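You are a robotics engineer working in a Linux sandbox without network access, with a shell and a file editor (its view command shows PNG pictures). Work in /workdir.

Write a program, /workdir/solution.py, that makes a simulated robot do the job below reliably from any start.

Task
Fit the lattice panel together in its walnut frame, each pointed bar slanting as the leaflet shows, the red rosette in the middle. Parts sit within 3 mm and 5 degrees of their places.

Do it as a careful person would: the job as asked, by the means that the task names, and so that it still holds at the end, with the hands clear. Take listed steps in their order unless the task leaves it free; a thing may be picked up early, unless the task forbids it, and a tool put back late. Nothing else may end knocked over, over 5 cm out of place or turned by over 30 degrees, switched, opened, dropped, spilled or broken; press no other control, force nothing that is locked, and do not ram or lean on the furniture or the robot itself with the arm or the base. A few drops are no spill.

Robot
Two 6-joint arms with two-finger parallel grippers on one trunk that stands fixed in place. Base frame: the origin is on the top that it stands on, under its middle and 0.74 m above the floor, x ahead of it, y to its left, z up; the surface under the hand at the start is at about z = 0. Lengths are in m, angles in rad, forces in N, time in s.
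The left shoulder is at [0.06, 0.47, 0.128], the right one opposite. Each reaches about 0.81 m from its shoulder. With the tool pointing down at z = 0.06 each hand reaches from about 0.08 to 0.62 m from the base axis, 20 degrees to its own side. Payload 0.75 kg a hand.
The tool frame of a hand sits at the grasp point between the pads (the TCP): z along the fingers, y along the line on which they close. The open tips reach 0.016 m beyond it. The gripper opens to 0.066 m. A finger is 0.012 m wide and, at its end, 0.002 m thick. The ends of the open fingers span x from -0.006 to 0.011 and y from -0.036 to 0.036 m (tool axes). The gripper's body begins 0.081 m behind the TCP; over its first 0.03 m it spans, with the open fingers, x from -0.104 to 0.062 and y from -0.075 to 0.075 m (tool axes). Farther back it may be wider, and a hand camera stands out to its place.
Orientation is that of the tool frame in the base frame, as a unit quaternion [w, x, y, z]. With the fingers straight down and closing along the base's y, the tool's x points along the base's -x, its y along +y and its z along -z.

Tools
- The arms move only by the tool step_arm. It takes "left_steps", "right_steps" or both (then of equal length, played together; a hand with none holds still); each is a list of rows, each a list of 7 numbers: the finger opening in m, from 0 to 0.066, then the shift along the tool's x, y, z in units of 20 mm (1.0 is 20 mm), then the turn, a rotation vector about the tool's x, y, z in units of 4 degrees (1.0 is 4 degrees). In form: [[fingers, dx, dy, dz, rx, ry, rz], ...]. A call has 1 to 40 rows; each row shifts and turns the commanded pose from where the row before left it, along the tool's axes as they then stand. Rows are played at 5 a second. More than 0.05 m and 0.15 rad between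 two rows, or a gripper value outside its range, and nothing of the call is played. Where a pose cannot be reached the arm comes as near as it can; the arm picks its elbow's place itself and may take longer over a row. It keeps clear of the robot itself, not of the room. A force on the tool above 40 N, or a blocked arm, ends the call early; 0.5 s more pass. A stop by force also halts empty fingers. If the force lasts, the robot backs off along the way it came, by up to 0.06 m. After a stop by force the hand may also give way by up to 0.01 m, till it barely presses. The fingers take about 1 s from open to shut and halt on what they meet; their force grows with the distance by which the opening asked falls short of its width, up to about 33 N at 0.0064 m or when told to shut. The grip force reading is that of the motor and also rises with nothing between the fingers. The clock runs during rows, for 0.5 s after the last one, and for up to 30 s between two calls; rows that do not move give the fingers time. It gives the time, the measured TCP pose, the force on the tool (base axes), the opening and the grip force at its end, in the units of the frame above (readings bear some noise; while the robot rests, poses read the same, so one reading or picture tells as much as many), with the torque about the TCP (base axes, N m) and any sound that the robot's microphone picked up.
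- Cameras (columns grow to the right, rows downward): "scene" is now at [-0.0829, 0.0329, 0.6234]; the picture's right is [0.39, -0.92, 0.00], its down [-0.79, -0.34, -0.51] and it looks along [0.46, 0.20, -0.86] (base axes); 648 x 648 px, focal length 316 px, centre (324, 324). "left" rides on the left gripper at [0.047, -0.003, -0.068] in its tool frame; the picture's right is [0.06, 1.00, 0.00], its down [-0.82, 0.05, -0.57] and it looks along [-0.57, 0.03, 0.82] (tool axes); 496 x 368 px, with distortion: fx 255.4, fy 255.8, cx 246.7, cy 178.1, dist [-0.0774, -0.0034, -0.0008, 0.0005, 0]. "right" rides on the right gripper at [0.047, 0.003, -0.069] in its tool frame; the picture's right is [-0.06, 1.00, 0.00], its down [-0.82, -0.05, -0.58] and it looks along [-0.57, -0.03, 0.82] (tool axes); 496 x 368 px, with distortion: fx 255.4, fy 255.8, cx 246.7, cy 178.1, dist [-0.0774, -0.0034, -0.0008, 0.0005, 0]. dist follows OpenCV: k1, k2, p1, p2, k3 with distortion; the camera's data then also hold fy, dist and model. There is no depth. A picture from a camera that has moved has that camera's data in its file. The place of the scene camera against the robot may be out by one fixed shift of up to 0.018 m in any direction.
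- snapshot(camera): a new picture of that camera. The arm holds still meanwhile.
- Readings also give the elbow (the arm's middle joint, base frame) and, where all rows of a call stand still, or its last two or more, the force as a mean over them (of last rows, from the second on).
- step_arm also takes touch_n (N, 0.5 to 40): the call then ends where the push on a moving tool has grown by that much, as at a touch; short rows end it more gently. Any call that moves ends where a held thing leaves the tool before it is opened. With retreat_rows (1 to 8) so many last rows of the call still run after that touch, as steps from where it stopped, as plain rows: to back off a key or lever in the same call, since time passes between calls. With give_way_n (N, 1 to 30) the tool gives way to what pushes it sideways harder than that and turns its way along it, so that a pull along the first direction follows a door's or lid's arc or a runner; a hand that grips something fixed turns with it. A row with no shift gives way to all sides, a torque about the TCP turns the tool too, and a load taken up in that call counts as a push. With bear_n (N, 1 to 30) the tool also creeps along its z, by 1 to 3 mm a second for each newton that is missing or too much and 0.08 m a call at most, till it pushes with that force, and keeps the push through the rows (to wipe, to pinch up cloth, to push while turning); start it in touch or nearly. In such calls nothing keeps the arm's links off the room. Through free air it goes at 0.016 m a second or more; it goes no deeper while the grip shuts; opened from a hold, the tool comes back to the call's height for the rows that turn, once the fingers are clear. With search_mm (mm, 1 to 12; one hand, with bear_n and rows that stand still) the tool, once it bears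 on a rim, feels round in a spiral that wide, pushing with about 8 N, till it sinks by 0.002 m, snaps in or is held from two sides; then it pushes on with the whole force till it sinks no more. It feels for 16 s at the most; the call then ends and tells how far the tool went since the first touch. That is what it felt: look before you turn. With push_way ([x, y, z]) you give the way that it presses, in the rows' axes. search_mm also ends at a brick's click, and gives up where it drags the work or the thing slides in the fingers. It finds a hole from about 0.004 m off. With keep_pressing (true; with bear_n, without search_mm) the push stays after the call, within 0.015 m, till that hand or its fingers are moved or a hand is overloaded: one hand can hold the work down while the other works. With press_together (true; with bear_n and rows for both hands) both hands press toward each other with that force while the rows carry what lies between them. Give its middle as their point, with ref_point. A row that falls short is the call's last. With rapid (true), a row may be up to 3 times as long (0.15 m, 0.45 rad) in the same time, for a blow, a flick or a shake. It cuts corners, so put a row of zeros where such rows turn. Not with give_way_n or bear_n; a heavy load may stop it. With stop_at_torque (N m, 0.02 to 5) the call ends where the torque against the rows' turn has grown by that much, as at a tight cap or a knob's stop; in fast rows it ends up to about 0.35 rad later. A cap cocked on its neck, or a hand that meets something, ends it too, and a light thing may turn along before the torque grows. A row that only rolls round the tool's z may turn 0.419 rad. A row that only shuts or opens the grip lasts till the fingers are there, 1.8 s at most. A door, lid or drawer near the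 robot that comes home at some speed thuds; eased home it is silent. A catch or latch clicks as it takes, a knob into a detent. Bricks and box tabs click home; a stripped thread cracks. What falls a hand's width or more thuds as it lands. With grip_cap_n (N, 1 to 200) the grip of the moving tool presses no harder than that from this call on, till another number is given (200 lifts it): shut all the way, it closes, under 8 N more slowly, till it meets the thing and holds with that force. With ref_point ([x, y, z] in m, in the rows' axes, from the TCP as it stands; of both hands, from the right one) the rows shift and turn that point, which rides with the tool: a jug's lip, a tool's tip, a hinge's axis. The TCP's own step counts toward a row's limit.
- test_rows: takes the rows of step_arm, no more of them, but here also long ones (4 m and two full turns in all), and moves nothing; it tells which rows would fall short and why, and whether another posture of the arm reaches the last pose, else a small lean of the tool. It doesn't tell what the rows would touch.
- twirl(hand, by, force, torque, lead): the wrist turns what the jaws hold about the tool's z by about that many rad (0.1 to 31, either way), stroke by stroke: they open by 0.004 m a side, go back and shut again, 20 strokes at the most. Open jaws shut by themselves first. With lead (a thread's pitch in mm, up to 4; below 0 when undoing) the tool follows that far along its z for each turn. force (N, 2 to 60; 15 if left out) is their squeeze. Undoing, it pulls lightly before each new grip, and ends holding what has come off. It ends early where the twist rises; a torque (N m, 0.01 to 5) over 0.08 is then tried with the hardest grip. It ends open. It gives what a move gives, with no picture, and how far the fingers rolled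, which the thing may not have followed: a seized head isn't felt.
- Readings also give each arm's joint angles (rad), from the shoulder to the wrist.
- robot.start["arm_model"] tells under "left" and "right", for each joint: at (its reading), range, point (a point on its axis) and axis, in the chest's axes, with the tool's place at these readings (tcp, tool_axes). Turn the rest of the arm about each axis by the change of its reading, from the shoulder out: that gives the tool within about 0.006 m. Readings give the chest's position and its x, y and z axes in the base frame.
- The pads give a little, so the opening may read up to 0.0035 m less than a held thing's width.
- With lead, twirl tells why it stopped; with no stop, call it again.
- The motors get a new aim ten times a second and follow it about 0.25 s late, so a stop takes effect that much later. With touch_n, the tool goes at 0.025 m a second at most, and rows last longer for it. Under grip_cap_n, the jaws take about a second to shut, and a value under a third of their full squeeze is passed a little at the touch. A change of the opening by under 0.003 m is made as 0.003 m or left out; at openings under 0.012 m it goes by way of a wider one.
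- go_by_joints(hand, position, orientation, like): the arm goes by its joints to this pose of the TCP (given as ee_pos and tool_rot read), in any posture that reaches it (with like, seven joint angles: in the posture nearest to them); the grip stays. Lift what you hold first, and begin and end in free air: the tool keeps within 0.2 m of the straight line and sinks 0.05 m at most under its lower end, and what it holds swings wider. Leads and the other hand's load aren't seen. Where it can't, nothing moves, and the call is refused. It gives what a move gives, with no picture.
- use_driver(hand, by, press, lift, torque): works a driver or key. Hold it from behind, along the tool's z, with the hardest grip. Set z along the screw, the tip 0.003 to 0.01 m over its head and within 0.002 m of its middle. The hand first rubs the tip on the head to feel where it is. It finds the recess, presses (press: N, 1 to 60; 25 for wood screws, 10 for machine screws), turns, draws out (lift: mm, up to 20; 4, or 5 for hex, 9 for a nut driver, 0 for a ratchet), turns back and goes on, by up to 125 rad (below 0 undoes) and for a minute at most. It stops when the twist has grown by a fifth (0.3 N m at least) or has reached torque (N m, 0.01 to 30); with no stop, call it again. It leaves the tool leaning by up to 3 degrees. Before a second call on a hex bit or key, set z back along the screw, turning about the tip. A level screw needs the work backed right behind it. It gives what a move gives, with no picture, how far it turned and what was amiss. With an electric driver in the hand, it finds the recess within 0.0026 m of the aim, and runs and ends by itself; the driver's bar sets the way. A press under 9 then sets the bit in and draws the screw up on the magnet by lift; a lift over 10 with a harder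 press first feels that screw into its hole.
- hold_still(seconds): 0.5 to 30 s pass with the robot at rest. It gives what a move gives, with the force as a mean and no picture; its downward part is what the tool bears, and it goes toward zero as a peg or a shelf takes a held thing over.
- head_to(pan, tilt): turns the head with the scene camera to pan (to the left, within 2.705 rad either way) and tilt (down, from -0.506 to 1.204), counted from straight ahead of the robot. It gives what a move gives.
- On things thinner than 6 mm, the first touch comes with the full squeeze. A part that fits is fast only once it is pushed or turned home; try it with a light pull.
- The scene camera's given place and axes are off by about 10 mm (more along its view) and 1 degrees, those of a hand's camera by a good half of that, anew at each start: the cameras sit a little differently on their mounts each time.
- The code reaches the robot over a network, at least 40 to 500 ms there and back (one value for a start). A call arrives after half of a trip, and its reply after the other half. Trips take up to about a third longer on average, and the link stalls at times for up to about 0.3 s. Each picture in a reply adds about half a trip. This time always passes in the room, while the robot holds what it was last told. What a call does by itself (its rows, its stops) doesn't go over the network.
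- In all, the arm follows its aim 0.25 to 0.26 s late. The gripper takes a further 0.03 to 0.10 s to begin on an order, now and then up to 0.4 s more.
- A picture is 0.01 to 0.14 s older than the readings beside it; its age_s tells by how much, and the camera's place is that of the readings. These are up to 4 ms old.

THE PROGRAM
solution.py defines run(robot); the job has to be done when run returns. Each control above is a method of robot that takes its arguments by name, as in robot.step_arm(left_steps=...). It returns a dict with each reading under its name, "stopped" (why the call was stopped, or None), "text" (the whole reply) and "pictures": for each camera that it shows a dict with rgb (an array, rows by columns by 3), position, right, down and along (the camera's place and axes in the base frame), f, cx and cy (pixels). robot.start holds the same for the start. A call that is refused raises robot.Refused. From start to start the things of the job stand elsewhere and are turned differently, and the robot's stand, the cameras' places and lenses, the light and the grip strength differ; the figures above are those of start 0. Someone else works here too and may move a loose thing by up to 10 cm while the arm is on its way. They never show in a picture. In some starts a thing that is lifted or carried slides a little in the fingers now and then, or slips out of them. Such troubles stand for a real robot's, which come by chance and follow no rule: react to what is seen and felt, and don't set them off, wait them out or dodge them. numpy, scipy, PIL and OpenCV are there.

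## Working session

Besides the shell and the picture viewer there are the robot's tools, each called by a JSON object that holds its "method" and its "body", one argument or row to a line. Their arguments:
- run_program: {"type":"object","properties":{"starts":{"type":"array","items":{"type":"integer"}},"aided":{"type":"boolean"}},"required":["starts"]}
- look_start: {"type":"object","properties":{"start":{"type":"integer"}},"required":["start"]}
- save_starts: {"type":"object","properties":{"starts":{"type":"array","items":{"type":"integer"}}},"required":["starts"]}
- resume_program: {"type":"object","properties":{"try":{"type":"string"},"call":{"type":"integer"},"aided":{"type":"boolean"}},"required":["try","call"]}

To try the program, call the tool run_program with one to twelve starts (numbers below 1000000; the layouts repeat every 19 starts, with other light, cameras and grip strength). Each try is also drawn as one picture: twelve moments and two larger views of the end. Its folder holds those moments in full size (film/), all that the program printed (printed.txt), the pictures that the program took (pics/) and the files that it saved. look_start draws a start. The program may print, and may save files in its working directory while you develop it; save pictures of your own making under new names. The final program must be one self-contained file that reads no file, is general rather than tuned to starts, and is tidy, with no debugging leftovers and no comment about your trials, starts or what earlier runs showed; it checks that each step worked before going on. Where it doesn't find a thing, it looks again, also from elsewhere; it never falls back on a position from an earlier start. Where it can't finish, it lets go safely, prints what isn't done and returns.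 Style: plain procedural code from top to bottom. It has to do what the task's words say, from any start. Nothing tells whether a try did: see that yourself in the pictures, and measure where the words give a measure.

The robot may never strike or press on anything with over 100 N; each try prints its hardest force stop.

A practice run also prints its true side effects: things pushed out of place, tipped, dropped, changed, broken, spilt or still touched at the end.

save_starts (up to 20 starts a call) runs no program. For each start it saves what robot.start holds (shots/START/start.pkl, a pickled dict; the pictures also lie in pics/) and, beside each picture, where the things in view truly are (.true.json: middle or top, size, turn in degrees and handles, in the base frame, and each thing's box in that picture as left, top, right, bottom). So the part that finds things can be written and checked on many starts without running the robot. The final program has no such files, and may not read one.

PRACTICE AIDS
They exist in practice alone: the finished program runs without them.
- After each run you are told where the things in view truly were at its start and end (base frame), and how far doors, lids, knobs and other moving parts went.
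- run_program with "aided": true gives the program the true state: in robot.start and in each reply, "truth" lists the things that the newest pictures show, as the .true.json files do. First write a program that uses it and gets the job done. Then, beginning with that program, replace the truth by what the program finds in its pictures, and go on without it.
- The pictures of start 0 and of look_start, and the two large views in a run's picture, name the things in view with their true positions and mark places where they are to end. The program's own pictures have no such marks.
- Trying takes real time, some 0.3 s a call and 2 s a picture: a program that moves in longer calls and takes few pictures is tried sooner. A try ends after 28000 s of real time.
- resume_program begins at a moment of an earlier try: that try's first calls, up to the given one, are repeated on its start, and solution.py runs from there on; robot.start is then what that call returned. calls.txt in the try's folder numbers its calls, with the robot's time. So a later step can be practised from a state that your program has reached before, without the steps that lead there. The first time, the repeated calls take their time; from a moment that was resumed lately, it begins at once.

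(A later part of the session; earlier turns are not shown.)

```bash
cd /workdir; sed -n 1,620p solution.py
```

```text
"""Fits the lattice panel together in its walnut frame.

Both hands and the scene camera are calibrated on the frame, and the bars' slants are read from the leaflet. Then each part
is found, gripped and worked into its place, one foot first, while the hand's camera tracks both the part and the panel.
Poses are 4 x 4 matrices in the base frame unless said otherwise; lengths are in m and angles in rad.
"""
import cv2
import numpy as np
from scipy.optimize import least_squares, linear_sum_assignment
from scipy.spatial.transform import Rotation

MAT, FELT, WALNUT, MAPLE, OAK, RED, BLACK, WHITE, ANY, NOT_RED = range(10)
# per material: mean and spread of ln(R/G), ln(B/G) and ln(brightness / the mat's brightness)
COLOURS = np.array([
    [-0.14, -0.125, -0.15, 0.045, 0.045, 0.40],
    [-0.13, 0.19, -0.55, 0.06, 0.08, 0.35],
    [0.25, -0.15, -0.55, 0.075, 0.07, 0.55],
    [0.04, -0.17, 0.30, 0.05, 0.065, 0.30],
    [0.18, -0.46, -0.05, 0.07, 0.11, 0.42],
    [0.85, -0.25, -0.45, 0.28, 0.16, 0.50],
    [-0.02, -0.02, -1.30, 0.05, 0.06, 0.45],
    [-0.02, 0.00, 0.25, 0.04, 0.045, 0.35]])
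# per material: how readily it passes for each of them in glare or deep shade
ALIKE = np.float32([
    [1.0, 0.2, 0.0, 0.0, 0.0, 0.0, 0.3, 0.1],
    [0.1, 1.0, 0.0, 0.0, 0.0, 0.0, 0.8, 0.0],
    [0.0, 0.0, 1.0, 0.0, 0.1, 0.1, 0.2, 0.0],
    [0.0, 0.0, 0.1, 1.0, 0.3, 0.0, 0.0, 0.9],
    [0.0, 0.0, 0.4, 0.4, 1.0, 0.0, 0.0, 0.1],
    [0.0, 0.0, 0.1, 0.0, 0.0, 1.0, 0.0, 0.0],
    [0.0, 0.0, 0.0, 0.0, 0.0, 0.0, 1.0, 0.0],
    [0.0, 0.0, 0.0, 0.0, 0.0, 0.0, 0.0, 1.0],
    [0.8, 0.8, 0.8, 0.8, 0.8, 0.8, 0.8, 0.8],
    [0.9, 0.9, 0.9, 0.9, 0.9, 0.0, 0.9, 0.9]])
# so many points on one edge count for about as much as that edge can
LINE = 10


# ---------------------------------------------------------------- poses

def turn(v):
    return cv2.Rodrigues(np.array(v, float))[0]


def turn_of(R):
    return Rotation.from_matrix(R).as_rotvec()


def squared(axes):
    """The rotation matrix nearest to these three axes."""
    return Rotation.from_matrix(np.array(axes).T).as_matrix()


def placed(p, R=None):
    T = np.eye(4)
    T[:3, 3] = p
    if R is not None:
        T[:3, :3] = R
    return T


def flat(x, y, z, yaw):
    """A level pose."""
    return placed([x, y, z], turn([0, 0, yaw]))


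def yaw_of(T):
    return np.arctan2(T[1, 0], T[0, 0])


def wrapped(angle, period=2 * np.pi):
    return (angle + period / 2) % period - period / 2


def inv(T):
    return placed(-T[:3, :3].T @ T[:3, 3], T[:3, :3].T)


def apply(T, P):
    return np.asarray(P, float) @ T[:3, :3].T + T[:3, 3]


def twist(d):
    """The pose of a shift and a rotation vector."""
    return placed(d[:3], turn(d[3:]))


def twist_of(T):
    return np.r_[T[:3, 3], turn_of(T[:3, :3])]


# ---------------------------------------------------------------- models of the parts

def prism(outline, z0, z1, material):
    """A convex upright prism as planes (normal, offset); the outline runs anticlockwise."""
    a = np.array(outline, float)
    d = np.roll(a, -1, 0) - a
    n = np.c_[d[:, 1], -d[:, 0]] / np.linalg.norm(d, axis=1)[:, None]
    planes = np.c_[n, np.zeros(len(a)), (n * a).sum(1)]
    return np.vstack([planes, [0, 0, 1, z1], [0, 0, -1, -z0]]), material


def box(x0, x1, y0, y1, z0, z1, material):
    return prism([(x0, y0), (x1, y0), (x1, y1), (x0, y1)], z0, z1, material)


def rim(outline, z, closed=True):
    """The level edges along an outline."""
    pts = [(x, y, z) for x, y in outline]
    return list(zip(pts, pts[1:] + pts[:1] if closed else pts[1:]))


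def posts(outline, z0, z1):
    """The upright edges at an outline's corners."""
    return [((x, y, z0), (x, y, z1)) for x, y in outline]


def shape(solids, edges, spacing=0.002):
    """A model to track: its solids and points spread along its edges."""
    points, tangents, ids = [], [], []
    for k, (a, b) in enumerate(edges):
        a, b = np.array(a, float), np.array(b, float)
        length = np.linalg.norm(b - a)
        n = max(2, round(length / spacing)) if length > 0.003 else 1
        points.append(a + (b - a) * ((np.arange(n) + 0.5) / n)[:, None])
        tangents.append(np.tile((b - a) / n, (n, 1)))
        ids += [k] * n
    return dict(solids=solids, points=np.vstack(points), tangents=np.vstack(tangents), ids=np.array(ids))


def rotated(solids, edges, Q):
    return [(np.c_[p[:, :3] @ Q.T, p[:, 3]], m) for p, m in solids], [(Q @ a, Q @ b) for a, b in edges]


def frame_shape(OUT=0.1077, IN=0.09215, POCKET=0.0971, SLOT=0.0045, PITCH=0.032, TOP=0.022, FLOOR=0.0063):
    solids, edges = [box(-IN, IN, -IN, IN, 0, FLOOR, FELT)], []
    line = [(IN, -IN)]
    for c in (-PITCH, PITCH):
        line += [(IN, c - SLOT), (POCKET, c - SLOT), (POCKET, c + SLOT), (IN, c + SLOT)]
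    line.append((IN, IN))
    for k in range(4):
        side = [box(POCKET, OUT, -OUT, OUT, 0, TOP, WALNUT), box(IN, POCKET, -IN, IN, 0, FLOOR, FELT)]
        for a, b in ((-POCKET, -PITCH - SLOT), (-PITCH + SLOT, PITCH - SLOT), (PITCH + SLOT, POCKET)):
            side.append(box(IN, POCKET, a, b, 0, TOP, WALNUT))
        outer = [(OUT, -OUT), (OUT, OUT)]
        lines = rim(line, TOP, False) + rim(line, FLOOR, False) + posts(line[1:-1], FLOOR, TOP)
        lines += rim(outer, TOP, False) + posts(outer[:1], 0, TOP)
        side, lines = rotated(side, lines, turn([0, 0, k * np.pi / 2]))
        solids += side
        edges += lines
    return shape(solids, edges)


def strip_shape(notch_up, L=0.0965, W=0.004, H=0.009, PITCH=0.032, NOTCH=0.0048):
    s = 1 if notch_up else -1
    solids = [box(-L, L, -W, W, *sorted((0, -s * H)), MAPLE)]
    profile = [(-L, -s * H), (-L, s * H)]
    for a, b in ((-L, -PITCH - NOTCH), (-PITCH + NOTCH, PITCH - NOTCH), (PITCH + NOTCH, L)):
        solids.append(box(a, b, -W, W, *sorted((0, s * H)), MAPLE))
    for c in (-PITCH, PITCH):
        profile += [(c - NOTCH, s * H), (c - NOTCH, 0), (c + NOTCH, 0), (c + NOTCH, s * H)]
    profile += [(L, s * H), (L, -s * H)]
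    edges = [((x, -W, z), (x, W, z)) for x, z in profile if abs(x) == L]
    for y in (-W, W):
        pts = [(x, y, z) for x, z in profile]
        edges += list(zip(pts, pts[1:] + pts[:1]))
    return shape(solids, edges)


def flat_strip_shape(L=0.0965, W=0.009, H=0.004):
    outline = [(-L, -W), (L, -W), (L, W), (-L, W)]
    return shape([prism(outline, -H, H, MAPLE)], rim(outline, H) + rim(outline, -H) + posts(outline, -H, H))


def bar_shape(roll, L=0.039, W=0.004, H=0.009, POINT=0.0043):
    outline = [(-L, 0), (POINT - L, -W), (L - POINT, -W), (L, 0), (L - POINT, W), (POINT - L, W)]
    edges = rim(outline, H) + rim(outline, -H) + posts(outline, -H, H)
    return shape(*rotated([prism(outline, -H, H, OAK)], edges, turn([roll, 0, 0])), 0.0015)


def rosette_shape(R=0.0269, H=0.013):
    ring = [(R * np.cos(a), R * np.sin(a)) for a in np.arange(48) * np.pi / 24]
    return shape([prism(ring, -H, H, RED)], rim(ring, H) + rim(ring, -H))


# ---------------------------------------------------------------- pictures, and fitting models to them

def colour_features(rgb):
    ln = np.log(rgb + 8)
    return np.stack([ln[..., 0] - ln[..., 1], ln[..., 2] - ln[..., 1], np.log(rgb.mean(-1) + 8)], -1)


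def mat_colour(F, known):
    """Among these pixels' colour features, those of the mat, the greenest large surface; the known ones if little of it shows."""
    F = F[F[:, 2] > min(4.0, np.median(F[:, 2]))]
    if known is None:
        hues = np.arange(-0.6, 0.6, 0.01)
        counts = np.histogram2d(F[:, 0], F[:, 1], np.r_[hues, 0.6] - 0.005)[0]
        counts = cv2.GaussianBlur(counts, (0, 0), 2)
        best = np.argmax(counts * (counts > 0.05 * counts.max()) * np.exp(-20 * (hues[:, None] + hues)))
        known = np.r_[hues[best // len(hues)], hues[best % len(hues)], 5.0]
    alike = F[np.linalg.norm(F[:, :2] - known[:2], axis=1) < 0.08]
    return np.r_[np.median(alike[:, :2], 0), np.percentile(alike[:, 2], 70)] if len(alike) > 1000 else known


def camera_pose(pic):
    return placed(pic['position'], squared([pic['right'], pic['down'], pic['along']]))


def undistorted(pic):
    """A picture as a pinhole camera would have taken it."""
    rgb = pic['rgb'].astype(np.float32)
    f, cx, cy = pic['f'], pic['cx'] - 0.5, pic['cy'] - 0.5
    valid = np.ones(rgb.shape[:2], np.uint8)
    if 'dist' in pic:
        K = np.array([[f, 0, cx], [0, pic['fy'], cy], [0, 0, 1]])
        cx, cy, size = cx + 35, cy + 25, (rgb.shape[1] + 70, rgb.shape[0] + 50)
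        maps = cv2.initUndistortRectifyMap(K, np.array(pic['dist'], float), None,
                                           np.array([[f, 0, cx], [0, f, cy], [0, 0, 1]]), size, cv2.CV_32FC1)
        rgb = np.clip(cv2.remap(rgb, *maps, cv2.INTER_CUBIC), 0, 255)
        valid = cv2.erode(cv2.remap(valid, *maps, cv2.INTER_NEAREST), np.ones((5, 5), np.uint8))
    return dict(rgb=rgb, valid=valid, fingers=np.zeros_like(valid), f=f, c=np.array([cx, cy]), T=camera_pose(pic))


def classified(view, mat=None):
    """The view with the likelihood of each material at each pixel; colours are judged against the mat's."""
    features = colour_features(cv2.GaussianBlur(view['rgb'], (0, 0), 0.9))
    mat = mat_colour(features[::2, ::2][(view['valid'] > view['fingers'])[::2, ::2]], mat)
    F = (features - (mat - [*COLOURS[MAT, :2], 0])).astype(np.float32)
    grain = (2.0 / np.exp(features[..., 2]))[..., None] ** 2 * np.float32([1, 1, 0])
    score = []
    for c in COLOURS.astype(np.float32):
        var = c[3:] ** 2 + grain
        score.append(-3.5 * np.log1p(((F - c[:3]) ** 2 / var).sum(-1) / 4) - 0.5 * np.log(var.prod(-1)))
    score = np.exp(np.stack(score, -1))
    likely = score / score.sum(-1, keepdims=True) * view['valid'][..., None]
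    return dict(view, likely=likely.astype(np.float32), mat=mat)


def pixels(view, P):
    X = apply(inv(view['T']), P)
    return X[..., :2] / np.maximum(X[..., 2:], 1e-3) * view['f'] + view['c']


def rays(view, uv):
    d = np.concatenate([(uv - view['c']) / view['f'], np.ones(uv.shape[:-1] + (1,))], -1) @ view['T'][:3, :3].T
    return d / np.linalg.norm(d, axis=-1, keepdims=True)


def sample(image, uv):
    uv = uv.astype(np.float32)
    flat_uv = uv.reshape(-1, uv.shape[-2], 2)
    layers = [np.ascontiguousarray(image[..., k:k + 4]) for k in range(0, image.shape[2], 4)]
    parts = [cv2.remap(layer, flat_uv, None, cv2.INTER_LINEAR) for layer in layers]
    return np.concatenate([p.reshape(uv.shape[:-1] + (-1,)) for p in parts], -1)


def cast(bodies, origin, dirs):
    """Distance, material and surface normal of what each ray meets first; the mat if nothing else."""
    dist = np.full(len(dirs), 9.0)
    material = np.full(len(dirs), MAT)
    normal = np.tile([0, 0, 1.0], (len(dirs), 1))
    for body in bodies:
        R = body['T'][:3, :3]
        o, d = (origin - body['T'][:3, 3]) @ R, dirs @ R
        radius = np.linalg.norm(body['shape']['points'], axis=1).max() + 0.003
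        near = np.flatnonzero(o @ o - (d @ o) ** 2 < radius ** 2)
        d = d[near].T
        for planes, m in body['shape']['solids']:
            slope = planes[:, :3] @ d
            t = (planes[:, 3] - planes[:, :3] @ o)[:, None] / np.where(slope == 0, 1e-12, slope)
            entries = np.where(slope < 0, t, -9)
            t0 = entries.max(0, initial=-9)
            hit = (t0 > 0) & (t0 < np.where(slope < 0, 9, t).min(0, initial=9)) & (t0 < dist[near] - 1e-6)
            k = near[hit]
            dist[k], material[k] = t0[hit], m
            normal[k] = planes[entries[:, hit].argmax(0), :3] @ R.T
    return dist, material, normal


def visible_edges(view, bodies):
    """The models' edge points that the view should show, with the materials on their two sides."""
    tracked = [k for k, b in enumerate(bodies) if 'sigma' in b]
    owner = np.concatenate([np.full(len(bodies[k]['shape']['points']), k) for k in tracked])
    local = np.vstack([bodies[k]['shape']['points'] for k in tracked])
    ids = np.concatenate([bodies[k]['shape']['ids'] for k in tracked])
    P = np.vstack([apply(bodies[k]['T'], bodies[k]['shape']['points']) for k in tracked])
    step = np.vstack([bodies[k]['shape']['tangents'] @ bodies[k]['T'][:3, :3].T for k in tracked])
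    uv = pixels(view, P)
    along = pixels(view, P + step) - uv
    span = np.linalg.norm(along, axis=1)
    h, w = view['fingers'].shape
    origin = view['T'][:3, 3]
    ok = (uv > 3).all(1) & (uv < [w - 4, h - 4]).all(1) & ((P - origin) @ view['T'][:3, 2] > 0.02) & (span > 0.3)
    k = np.flatnonzero(ok)
    held = np.array([b.get('held', False) for b in bodies])[owner]
    at_finger = np.zeros(len(uv), bool)
    at_finger[k] = view['fingers'][uv[k, 1].astype(int), uv[k, 0].astype(int)]
    k = k[held[k] | ~at_finger[k]]
    k = k[cast(bodies, origin, rays(view, uv[k]))[0] > np.linalg.norm(P[k] - origin, axis=1) - 4e-4]
    n = np.c_[-along[k, 1], along[k, 0]] / span[k, None]
    probes = uv[k, None] + n[:, None] * np.array([-3, -0.4, 0.4, 3])[:, None]
    _, material, normal = cast(bodies, origin, rays(view, probes).reshape(-1, 3))
    material, up = material.reshape(-1, 4), normal[:, 2].reshape(-1, 4) > 0.7
    own = np.array([b['shape']['solids'][0][1] for b in bodies])[owner[k]]
    behind = (held[k] | (own == RED))[:, None] & (material != own[:, None])
    material, up = np.where(behind, np.where(own == RED, NOT_RED, ANY)[:, None], material), up | behind
    plain = (material[:, 0] == material[:, 1]) & (material[:, 2] == material[:, 3])
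    sharp = (up[:, 0] == up[:, 1]) & (up[:, 2] == up[:, 3])
    good = plain & ((material[:, 1] != material[:, 2]) | (sharp & (up[:, 1] != up[:, 2])))
    weight = np.minimum(span[k] / 4, 1) * np.where(sharp, 1, 0.15)
    to_finger = at_finger[k] * (1 * behind[:, 2] - behind[:, 1])
    k = k[good]
    line = np.unique(owner[k] * 1000 + ids[k], return_inverse=True)[1]
    return dict(owner=owner[k], local=local[k], uv=uv[k], n=n[good], a=material[good, 1], b=material[good, 2],
                rising=np.where(up[good, 2], 1, -1), weight=weight[good], line=line, to_finger=to_finger[good])


def find_edges(view, e, reach):
    """For each expected edge point, the offset in pixels to the real edge, whether there is one, and whether a finger hides it."""
    s = np.arange(-reach - 4, reach + 4.1, 0.5)
    uv = e['uv'][:, None] + e['n'][:, None] * s[:, None]
    side = np.c_[e['n'][:, 1], -e['n'][:, 0]][:, None]
    rgb = (sample(view['rgb'], uv - side) + sample(view['rgb'], uv) + sample(view['rgb'], uv + side)) / 3
    likely = sample(view['likely'], uv)
    rows = np.arange(len(uv))
    pa, pb = (np.einsum('nsm,nm->ns', likely, ALIKE[e[k]]) for k in 'ab')
    match = np.sqrt((pa[:, :-16] + pa[:, 3:-13]) * (pb[:, 16:] + pb[:, 13:-3])) / 2
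    change = (rgb[:, 10:-6] - rgb[:, 6:-10]) / np.sqrt(rgb[:, 8:-8].mean(-1, keepdims=True) + 20)
    same = e['a'] == e['b']
    brighter = change.sum(-1) * e['rising'][:, None] / 1.7
    strength = np.where(same[:, None], np.maximum(brighter, -0.7 * brighter), np.linalg.norm(change, axis=-1))
< truncated lines 333-353 >
...))
    return {key: np.concatenate([e[key] for e in matches]) for key in matches[0]} if matches else None


def fit(views, bodies, reaches=(12, 6, 3, 2)):
    """Moves the bodies, each within its sigma, until their edges lie on those in the views, which are all of one camera.
    Those that ride also move with the first. Each gets its support: the share of its edges in sight that were met."""
    sigma = np.concatenate([b.get('sigma', np.zeros(6)) for b in bodies])
    rides = np.array([b.get('rides', False) for b in bodies])
    pivots = [placed(b.get('pivot', np.zeros(3))) for b in bodies]
    x, free = np.zeros(len(sigma)), sigma > 0
    f, centre = views[0]['f'], views[0]['c']
    for b in bodies:
        b.update(support=0.0, met=0.0, shown=0.0)
    for reach in reaches:
        e = match_edges(views, bodies, reach)
        if e is None:
            return None
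        eyes = np.array([view['T'] for view in views])[e['view']]
        trust = e['found'] * e['weight']
        trust /= 1 + np.bincount(e['line'], trust)[e['line']] / LINE
        for tolerance in (reach, reach * 0.6, reach * 0.35, reach * 0.25):
            Ts = np.array([b['T'] for b in bodies])
            P = np.einsum('nij,nj->ni', Ts[e['owner'], :3, :3], e['local']) + Ts[e['owner'], :3, 3]
            X = np.einsum('nji,nj->ni', eyes[:, :3, :3], P - eyes[:, :3, 3])
            error = ((e['target'] - X[:, :2] / X[:, 2:] * f - centre) * e['n']).sum(1)
            g = np.einsum('nij,nj->ni', eyes[:, :3, :3], f / X[:, 2:] * np.c_[e['n'], -(e['n'] * X[:, :2]).sum(1) / X[:, 2]])
            J = np.zeros((len(X), len(sigma)))
            for k, T in enumerate(Ts @ pivots):
                moved = (e['owner'] == k) | (rides[e['owner']] & (k == 0))
                if free[6 * k]:
                    J[moved, 6 * k:6 * k + 6] = np.c_[g[moved] @ T[:3, :3], np.cross(P[moved] - T[:3, 3], g[moved]) @ T[:3, :3]]
            J = J[:, free] * sigma[free]
            # a finger may cover a held part's edge, so the border between them can only push that edge outward
            covered = e['hidden'] & (error * e['to_finger'] < 0)
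            weight = trust * ~covered / (1 + (error / tolerance) ** 2) ** 2 / (0.35 + 0.1 * reach) ** 2
            H = J.T @ (J * weight[:, None]) + np.eye(free.sum())
            d = np.zeros(len(sigma))
            d[free] = np.linalg.solve(H, J.T @ (weight * error) - x[free] / sigma[free]) * sigma[free]
            x += d
            carry = bodies[0]['T'] @ twist(d[:6]) @ inv(bodies[0]['T'])
            for k, b in enumerate(bodies):
                if free[6 * k]:
                    b['T'] = (carry @ b['T'] if rides[k] else b['T']) @ pivots[k] @ twist(d[6 * k:6 * k + 6]) @ inv(pivots[k])
    e['good'] = e['found'] & (np.abs(error) < 1.1)
    cov = np.zeros((len(sigma), len(sigma)))
    cov[np.ix_(free, free)] = np.linalg.inv(H) * np.outer(sigma[free], sigma[free])
    for k, b in enumerate(bodies):
        weight = e['weight'] * (e['owner'] == k) / (1 + np.bincount(e['line'], e['weight'])[e['line']] / LINE)
        met, shown = weight[e['good']].sum(), weight[e['good'] | ~e['hidden']].sum()
        b.update(met=met, shown=shown, support=met / (shown + 0.3), cov=cov[6 * k:6 * k + 6, 6 * k:6 * k + 6])
    return e


# ---------------------------------------------------------------- finding things

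# A strip is a lower one if its notches are on top and an upper one if they are underneath; a flat part lies on its side.
SHAPES = dict(frame=frame_shape(), lower=strip_shape(True), upper=strip_shape(False), strip=strip_shape(False), bar=bar_shape(0),
              rosette=rosette_shape(), flat_strip=flat_strip_shape(), flat_bar=bar_shape(np.pi / 2))
SORT = {kind: 'strip' if kind in ('lower', 'upper') else kind for kind in SHAPES}
FAMILY = {kind: sort.replace('flat_', '') for kind, sort in SORT.items()}
# per sort: materials, half length, half width and height
OUTLINES = dict(frame=([WALNUT], 0.1077, 0.1077, 0.022), rosette=([RED], 0.0275, 0.0275, 0.026),
                strip=([MAPLE, WHITE], 0.0965, 0.004, 0.018), flat_strip=([MAPLE, WHITE], 0.0965, 0.009, 0.008),
                bar=([OAK], 0.037, 0.004, 0.018), flat_bar=([OAK], 0.038, 0.009, 0.008))
# per family: the headings, in degrees, at which it is looked for
YAWS = dict(frame=np.arange(-45, 45, 3), strip=np.arange(-90, 90, 2.5), bar=np.arange(-90, 90, 6), rosette=[0])
# how far a leaflet leans back per height; the middle and half size of the table's map, and the size of its cells
LEAN = 0.364
TABLE = (np.array([0.33, 0.0]), np.array([0.36, 0.8]))
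CELL = 0.004


def table_grid(centre, half, cell):
    """A grid of points on the table."""
    xs, ys = (c + np.arange(-h, h + cell / 2, cell) for c, h in zip(centre, np.broadcast_to(half, 2)))
    return np.stack(np.meshgrid(xs, ys, 0.0, indexing='ij'), -1)[:, :, 0]


def seen_at(view, P):
    """The likelihood of each material where the view shows these points; all zero outside the picture."""
    ahead = (P - view['T'][:3, 3]) @ view['T'][:3, 2] > 0.02
    return sample(view['likely'], np.where(ahead[..., None], pixels(view, P), -9))


def outline_masks(kind, yaw, cell):
    """From above: the inside of a thing, a band along its sides and the spots beyond its ends."""
    _, length, width, _ = OUTLINES[kind]
    n = int(np.ceil((np.hypot(length, width) + 0.014) / cell))
    x, y = np.meshgrid(np.arange(-n, n + 1) * cell, np.arange(-n, n + 1) * cell, indexing='ij')
    u, v = np.abs(x * np.cos(yaw) + y * np.sin(yaw)), np.abs(y * np.cos(yaw) - x * np.sin(yaw))
    if kind == 'frame':
        off = np.abs(np.maximum(u, v) - 0.1) - 0.0077
    elif kind == 'rosette':
        off = np.hypot(u, v) - length
    else:
        off = np.maximum(u - length, v - width)
    band = (off > 0.005) & (off < 0.011)
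    masks = [off < -0.001, band, band & (v < width) if width < length else band]
    return [m.astype(np.float32) / m.sum() for m in masks]


def find_things(view, kind, centre, half, cell, least=0.5, base=0.0):
    """Places (score, pose) where the view shows a thing of this kind standing at the height base, the best first."""
    materials, length, width, height = OUTLINES[kind]
    grid = table_grid(centre, np.add(half, length), cell)
    levels = np.stack([seen_at(view, grid + [0, 0, base + height * k]) for k in (0.3 if kind == 'frame' else 0.15, 0.5, 0.85)])
    hidden = 1 - levels.sum(-1) + levels[..., BLACK]
    solid = (levels[..., materials].sum(-1) + 0.45 * hidden).min(0)
    ground = (levels[..., MAT] + levels[..., FELT] + 0.45 * hidden).max(0)
    beside = solid if kind == 'frame' else (solid + 1 - ground) / 2
    yaws = np.radians(YAWS[FAMILY[kind]])
    scores = []
    for yaw in yaws:
        inside, band, ends = outline_masks(kind, yaw, cell)
        filled = cv2.filter2D(solid, -1, inside - 0.3 * ends, borderType=cv2.BORDER_CONSTANT)
        scores.append(filled - 0.8 * cv2.filter2D(beside, -1, band))
    scores = np.array(scores)
    best, which = scores.max(0), scores.argmax(0)
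    best[(np.abs(grid[..., :2] - centre) > half).any(-1)] = 0
    found = []
    while best.max() > least and len(found) < 12:
        at = np.unravel_index(best.argmax(), best.shape)
        T = flat(*grid[at][:2], 0 if kind == 'frame' else base + height / 2, yaws[which[at]])
        found.append((best[at], T))
        best[(np.abs(apply(inv(T), grid)[..., :2]) < [length + 0.012, width + 0.009]).all(-1)] = 0
    return found


def distance_map(free):
    """For each cell of the table, how far it lies from the nearest one that isn't free; below 0 among those."""
    free = free.astype(np.uint8)
    return (cv2.distanceTransform(free, cv2.DIST_L2, 5) - cv2.distanceTransform(1 - free, cv2.DIST_L2, 5)) * CELL


def on_map(distances, P):
    cells = np.clip(np.rint((P[..., :2] - TABLE[0] + TABLE[1]) / CELL).astype(int), 0, np.array(distances.shape) - 1)
    return distances[cells[..., 0], cells[..., 1]]


def find_easels(views):
    """For each y of the table, the x from which on a leaflet or the wall stands on it, leaning back."""
    grid = table_grid(*TABLE, CELL)
    covered = np.zeros(grid.shape[:2], np.uint8)
    for view in views:
        levels = np.stack([seen_at(view, grid + [LEAN * z, 0, z]) for z in np.r_[0.002:0.04:0.003, 0.04:0.16:0.013]])
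        paper = levels[..., MAPLE] + levels[..., WHITE]
        here = (paper[0] > 0.5) & (paper.mean(0) > 0.3) & (levels[..., MAT].max(0) < 0.5) & (grid[..., 0] > 0.3)
        covered |= cv2.morphologyEx(here.astype(np.uint8), cv2.MORPH_OPEN, np.ones((1, 9), np.uint8))
    covered[-1] = 1
    foot = covered.argmax(0)
    foot = cv2.morphologyEx(foot.astype(np.uint8)[None], cv2.MORPH_OPEN, np.ones((1, 25), np.uint8))[0]
    return dict(y=grid[0, :, 1], x=grid[foot, 0, 0], distance=distance_map(np.arange(len(grid))[:, None] < foot))


def easel_distance(easels, P):
    """How far points stay from the leaflets and the wall."""
    return np.maximum(on_map(easels['distance'], P - P[..., 2:] * [LEAN, 0, 0]), P[..., 2] - 0.28)


def read_slants(view, easels):
    """The leaflet's view from above: per cell, row by row, how clearly its bar rises (+) or falls (-) to the right."""
    ys, zs = np.arange(0.7, -0.5, -0.001), np.arange(0.2, -0.02, -0.001)
    foot = np.interp(ys, easels['y'], cv2.medianBlur(easels['x'].astype(np.float32)[None], 5)[0])
    uv = pixels(view, np.stack(np.broadcast_arrays(foot + LEAN * zs[:, None], ys, zs[:, None]), -1))
    red = sample(view['likely'], uv)[..., RED]
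    light = sample(view['rgb'], uv).mean(-1)
    paper = cv2.morphologyEx(cv2.blur(light, (5, 5)), cv2.MORPH_CLOSE, np.ones((125, 125), np.uint8))
    drawing, fullest = None, 0.85
    for share in (0.4, 0.5, 0.6, 0.7):
        dark = np.zeros(light.shape, np.uint8)
        outlines = cv2.findContours((light < share * paper).astype(np.uint8), cv2.RETR_LIST, cv2.CHAIN_APPROX_NONE)[0]
        for outline in outlines:
            if max(cv2.boundingRect(outline)[2:]) < 170:
                cv2.fillPoly(dark, [outline], 1)
        dark = cv2.morphologyEx(dark, cv2.MORPH_OPEN, np.ones((17, 17), np.uint8))
        for contour in cv2.findContours(dark, cv2.RETR_EXTERNAL, cv2.CHAIN_APPROX_NONE)[0]:
            (u, v), size, angle = cv2.minAreaRect(contour)
            full = cv2.contourArea(contour) / (size[0] * size[1] + 1)
            shapely = 70 < min(size) and max(size) < min(135, 1.25 * min(size)) and abs(wrapped(angle, 90)) < 8
            if shapely and full > fullest and red[int(v), int(u)] > 0.4:
                drawing, fullest = contour[:, 0], full
    if drawing is None:
        return None
    rim_px = uv[drawing[:, 1], drawing[:, 0]].astype(np.float32)
    square = np.array([[-1, -1], [1, -1], [1, 1], [-1, 1]])
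    corners = rim_px[(drawing @ square.T).argmax(0)]
    centre = corners.mean(0)
    corners = centre + (corners - centre) * np.sqrt(cv2.contourArea(rim_px) / cv2.contourArea(corners))
    to_picture = cv2.getPerspectiveTransform(np.float32(0.1077 * square), np.float32(corners))
    steps = np.r_[-0.02:-0.007:6j, 0.007:0.02:6j]
    cells = np.array([(c, r) for r in (-0.064, 0, 0.064) for c in (-0.064, 0, 0.064)])
    lines = cells[:, None, None] + np.array([[1, -1], [1, 1]])[:, None] * steps[:, None]
    lines = cv2.perspectiveTransform(lines.reshape(-1, len(steps), 2), to_picture)
    wood = sample(view['rgb'], lines)[..., 0].reshape(9, 2, -1).mean(-1)
    return np.log((wood[:, 0] + 1) / (wood[:, 1] + 1)).reshape(3, 3)


# ---------------------------------------------------------------- the arms

# the joints that move, among an arm's seven readings
JOINTS = [0, 1, 3, 4, 5, 6]
# how far the shoulder and the elbow give per N m, and how far the other joints trail their aim
GIVE = 0.0083
DRAG = np.array([0.004, 0, 0, 0.0015, 0.001, 0.004])
OPEN = 0.066
# the height at which a hand clears what lies on the table, and how far an arm's first joint may turn
TRAVEL = 0.08
WAIST = 1.335
DOWN = np.diag([1.0, -1.0, -1.0])
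NOTHING = np.zeros((0, 3))
# in tool axes: points on the gripper's body, its camera and its fingers, and one finger's outline as the camera sees it
BODY = np.array([(x, y, z) for z in (-0.081, -0.111) for x, y in
                 ((-0.104, -0.03), (-0.104, 0.03), (-0.03, -0.075), (-0.03, 0.075), (0.035, -0.075), (0.035, 0), (0.035, 0.075))]
                + [(-0.104, 0, -0.15), (0, -0.075, -0.081), (0, 0.075, -0.081)]
                + [(x, y, -0.2) for x in (-0.035, 0.035) for y in (-0.035, 0.035)])
CAMERA = np.array([(x, y, z) for x, z in ((0.064, -0.056), (0.075, -0.078)) for y in (-0.022, 0.022)])
FINGERS = np.array([(0, y, z) for y, z in ((-0.02, 0.012), (0.02, 0.012), (-0.045, -0.04), (0.045, -0.04))])
FINGER = np.array([(7.7, 0, 16), (-1.5, 0, 16), (-30, 5, -62), (-10, 100, -55), (19, 70, -37), (19, 24, -36), (7.7, 2, 16)]) * 1e-3


def make_arm(start, hand):
    """An arm's model and state. Its errors are six offsets of the joints and six of the camera on its mount."""
    model = start['arm_model'][hand]
    chest = placed(start['chest position'], squared(start['chest axes']))
    axes = np.array(model['axis'])[JOINTS] @ chest[:3, :3].T
    home = chest @ placed(model['tcp'], squared(model['tool_axes']))
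    at = np.array(model['at'])[JOINTS]
    return dict(hand=hand, at=at, read=at, home=home, aim=home, limits=np.array(model['range'])[JOINTS],
                axes=axes / np.linalg.norm(axes, axis=1)[:, None], points=apply(chest, np.array(model['point'])[JOINTS]),
                mount=inv(home) @ camera_pose(start['pictures'][hand]), errors=np.zeros(12), way=np.zeros(6), sag=np.zeros(6),
                doubt=1e-3, opening=OPEN, width=start[hand + '_gripper_width'], load=NOTHING, parked=False)


def forward(arm, q, jacobian=False):
    """The tool's pose at these joint angles."""
    R, t = np.eye(3), np.zeros(3)
    axes, points = np.zeros((6, 3)), np.zeros((6, 3))
    for j in range(6):
        axes[j], points[j] = R @ arm['axes'][j], R @ arm['points'][j] + t
        S = turn(axes[j] * (q[j] - arm['at'][j]))
        R, t = S @ R, S @ (t - points[j]) + points[j]
    T = placed(t, R) @ arm['home']
    return (T, np.c_[np.cross(axes, T[:3, 3] - points), axes].T) if jacobian else T


def gap(A, B):
    """The shift and the turn from pose A to pose B, in base axes."""
    return np.r_[B[:3, 3] - A[:3, 3], turn_of(B[:3, :3] @ A[:3, :3].T)]


def solve(arm, T, q):
    """The joint angles near q that put the tool at T; None if there are none."""
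    q = np.array(q, float)
    for _ in range(15):
        now, J = forward(arm, q, True)
        error = gap(now, T)
        if np.abs(error).max() < 2e-5:
            return q
        step = np.linalg.solve(J.T @ J + 1e-6 * np.eye(6), J.T @ error)
        q += step * min(1, 0.5 / np.abs(step).max())
    return None


def posture(arm, T):
    """The joint angles, elbow up, that put the tool at T with some room to spare; None if there are none."""
    out = apply(T, [0, 0, -0.2]) - arm['points'][1]
    if not 0.15 < np.linalg.norm(out) < 0.592:
```

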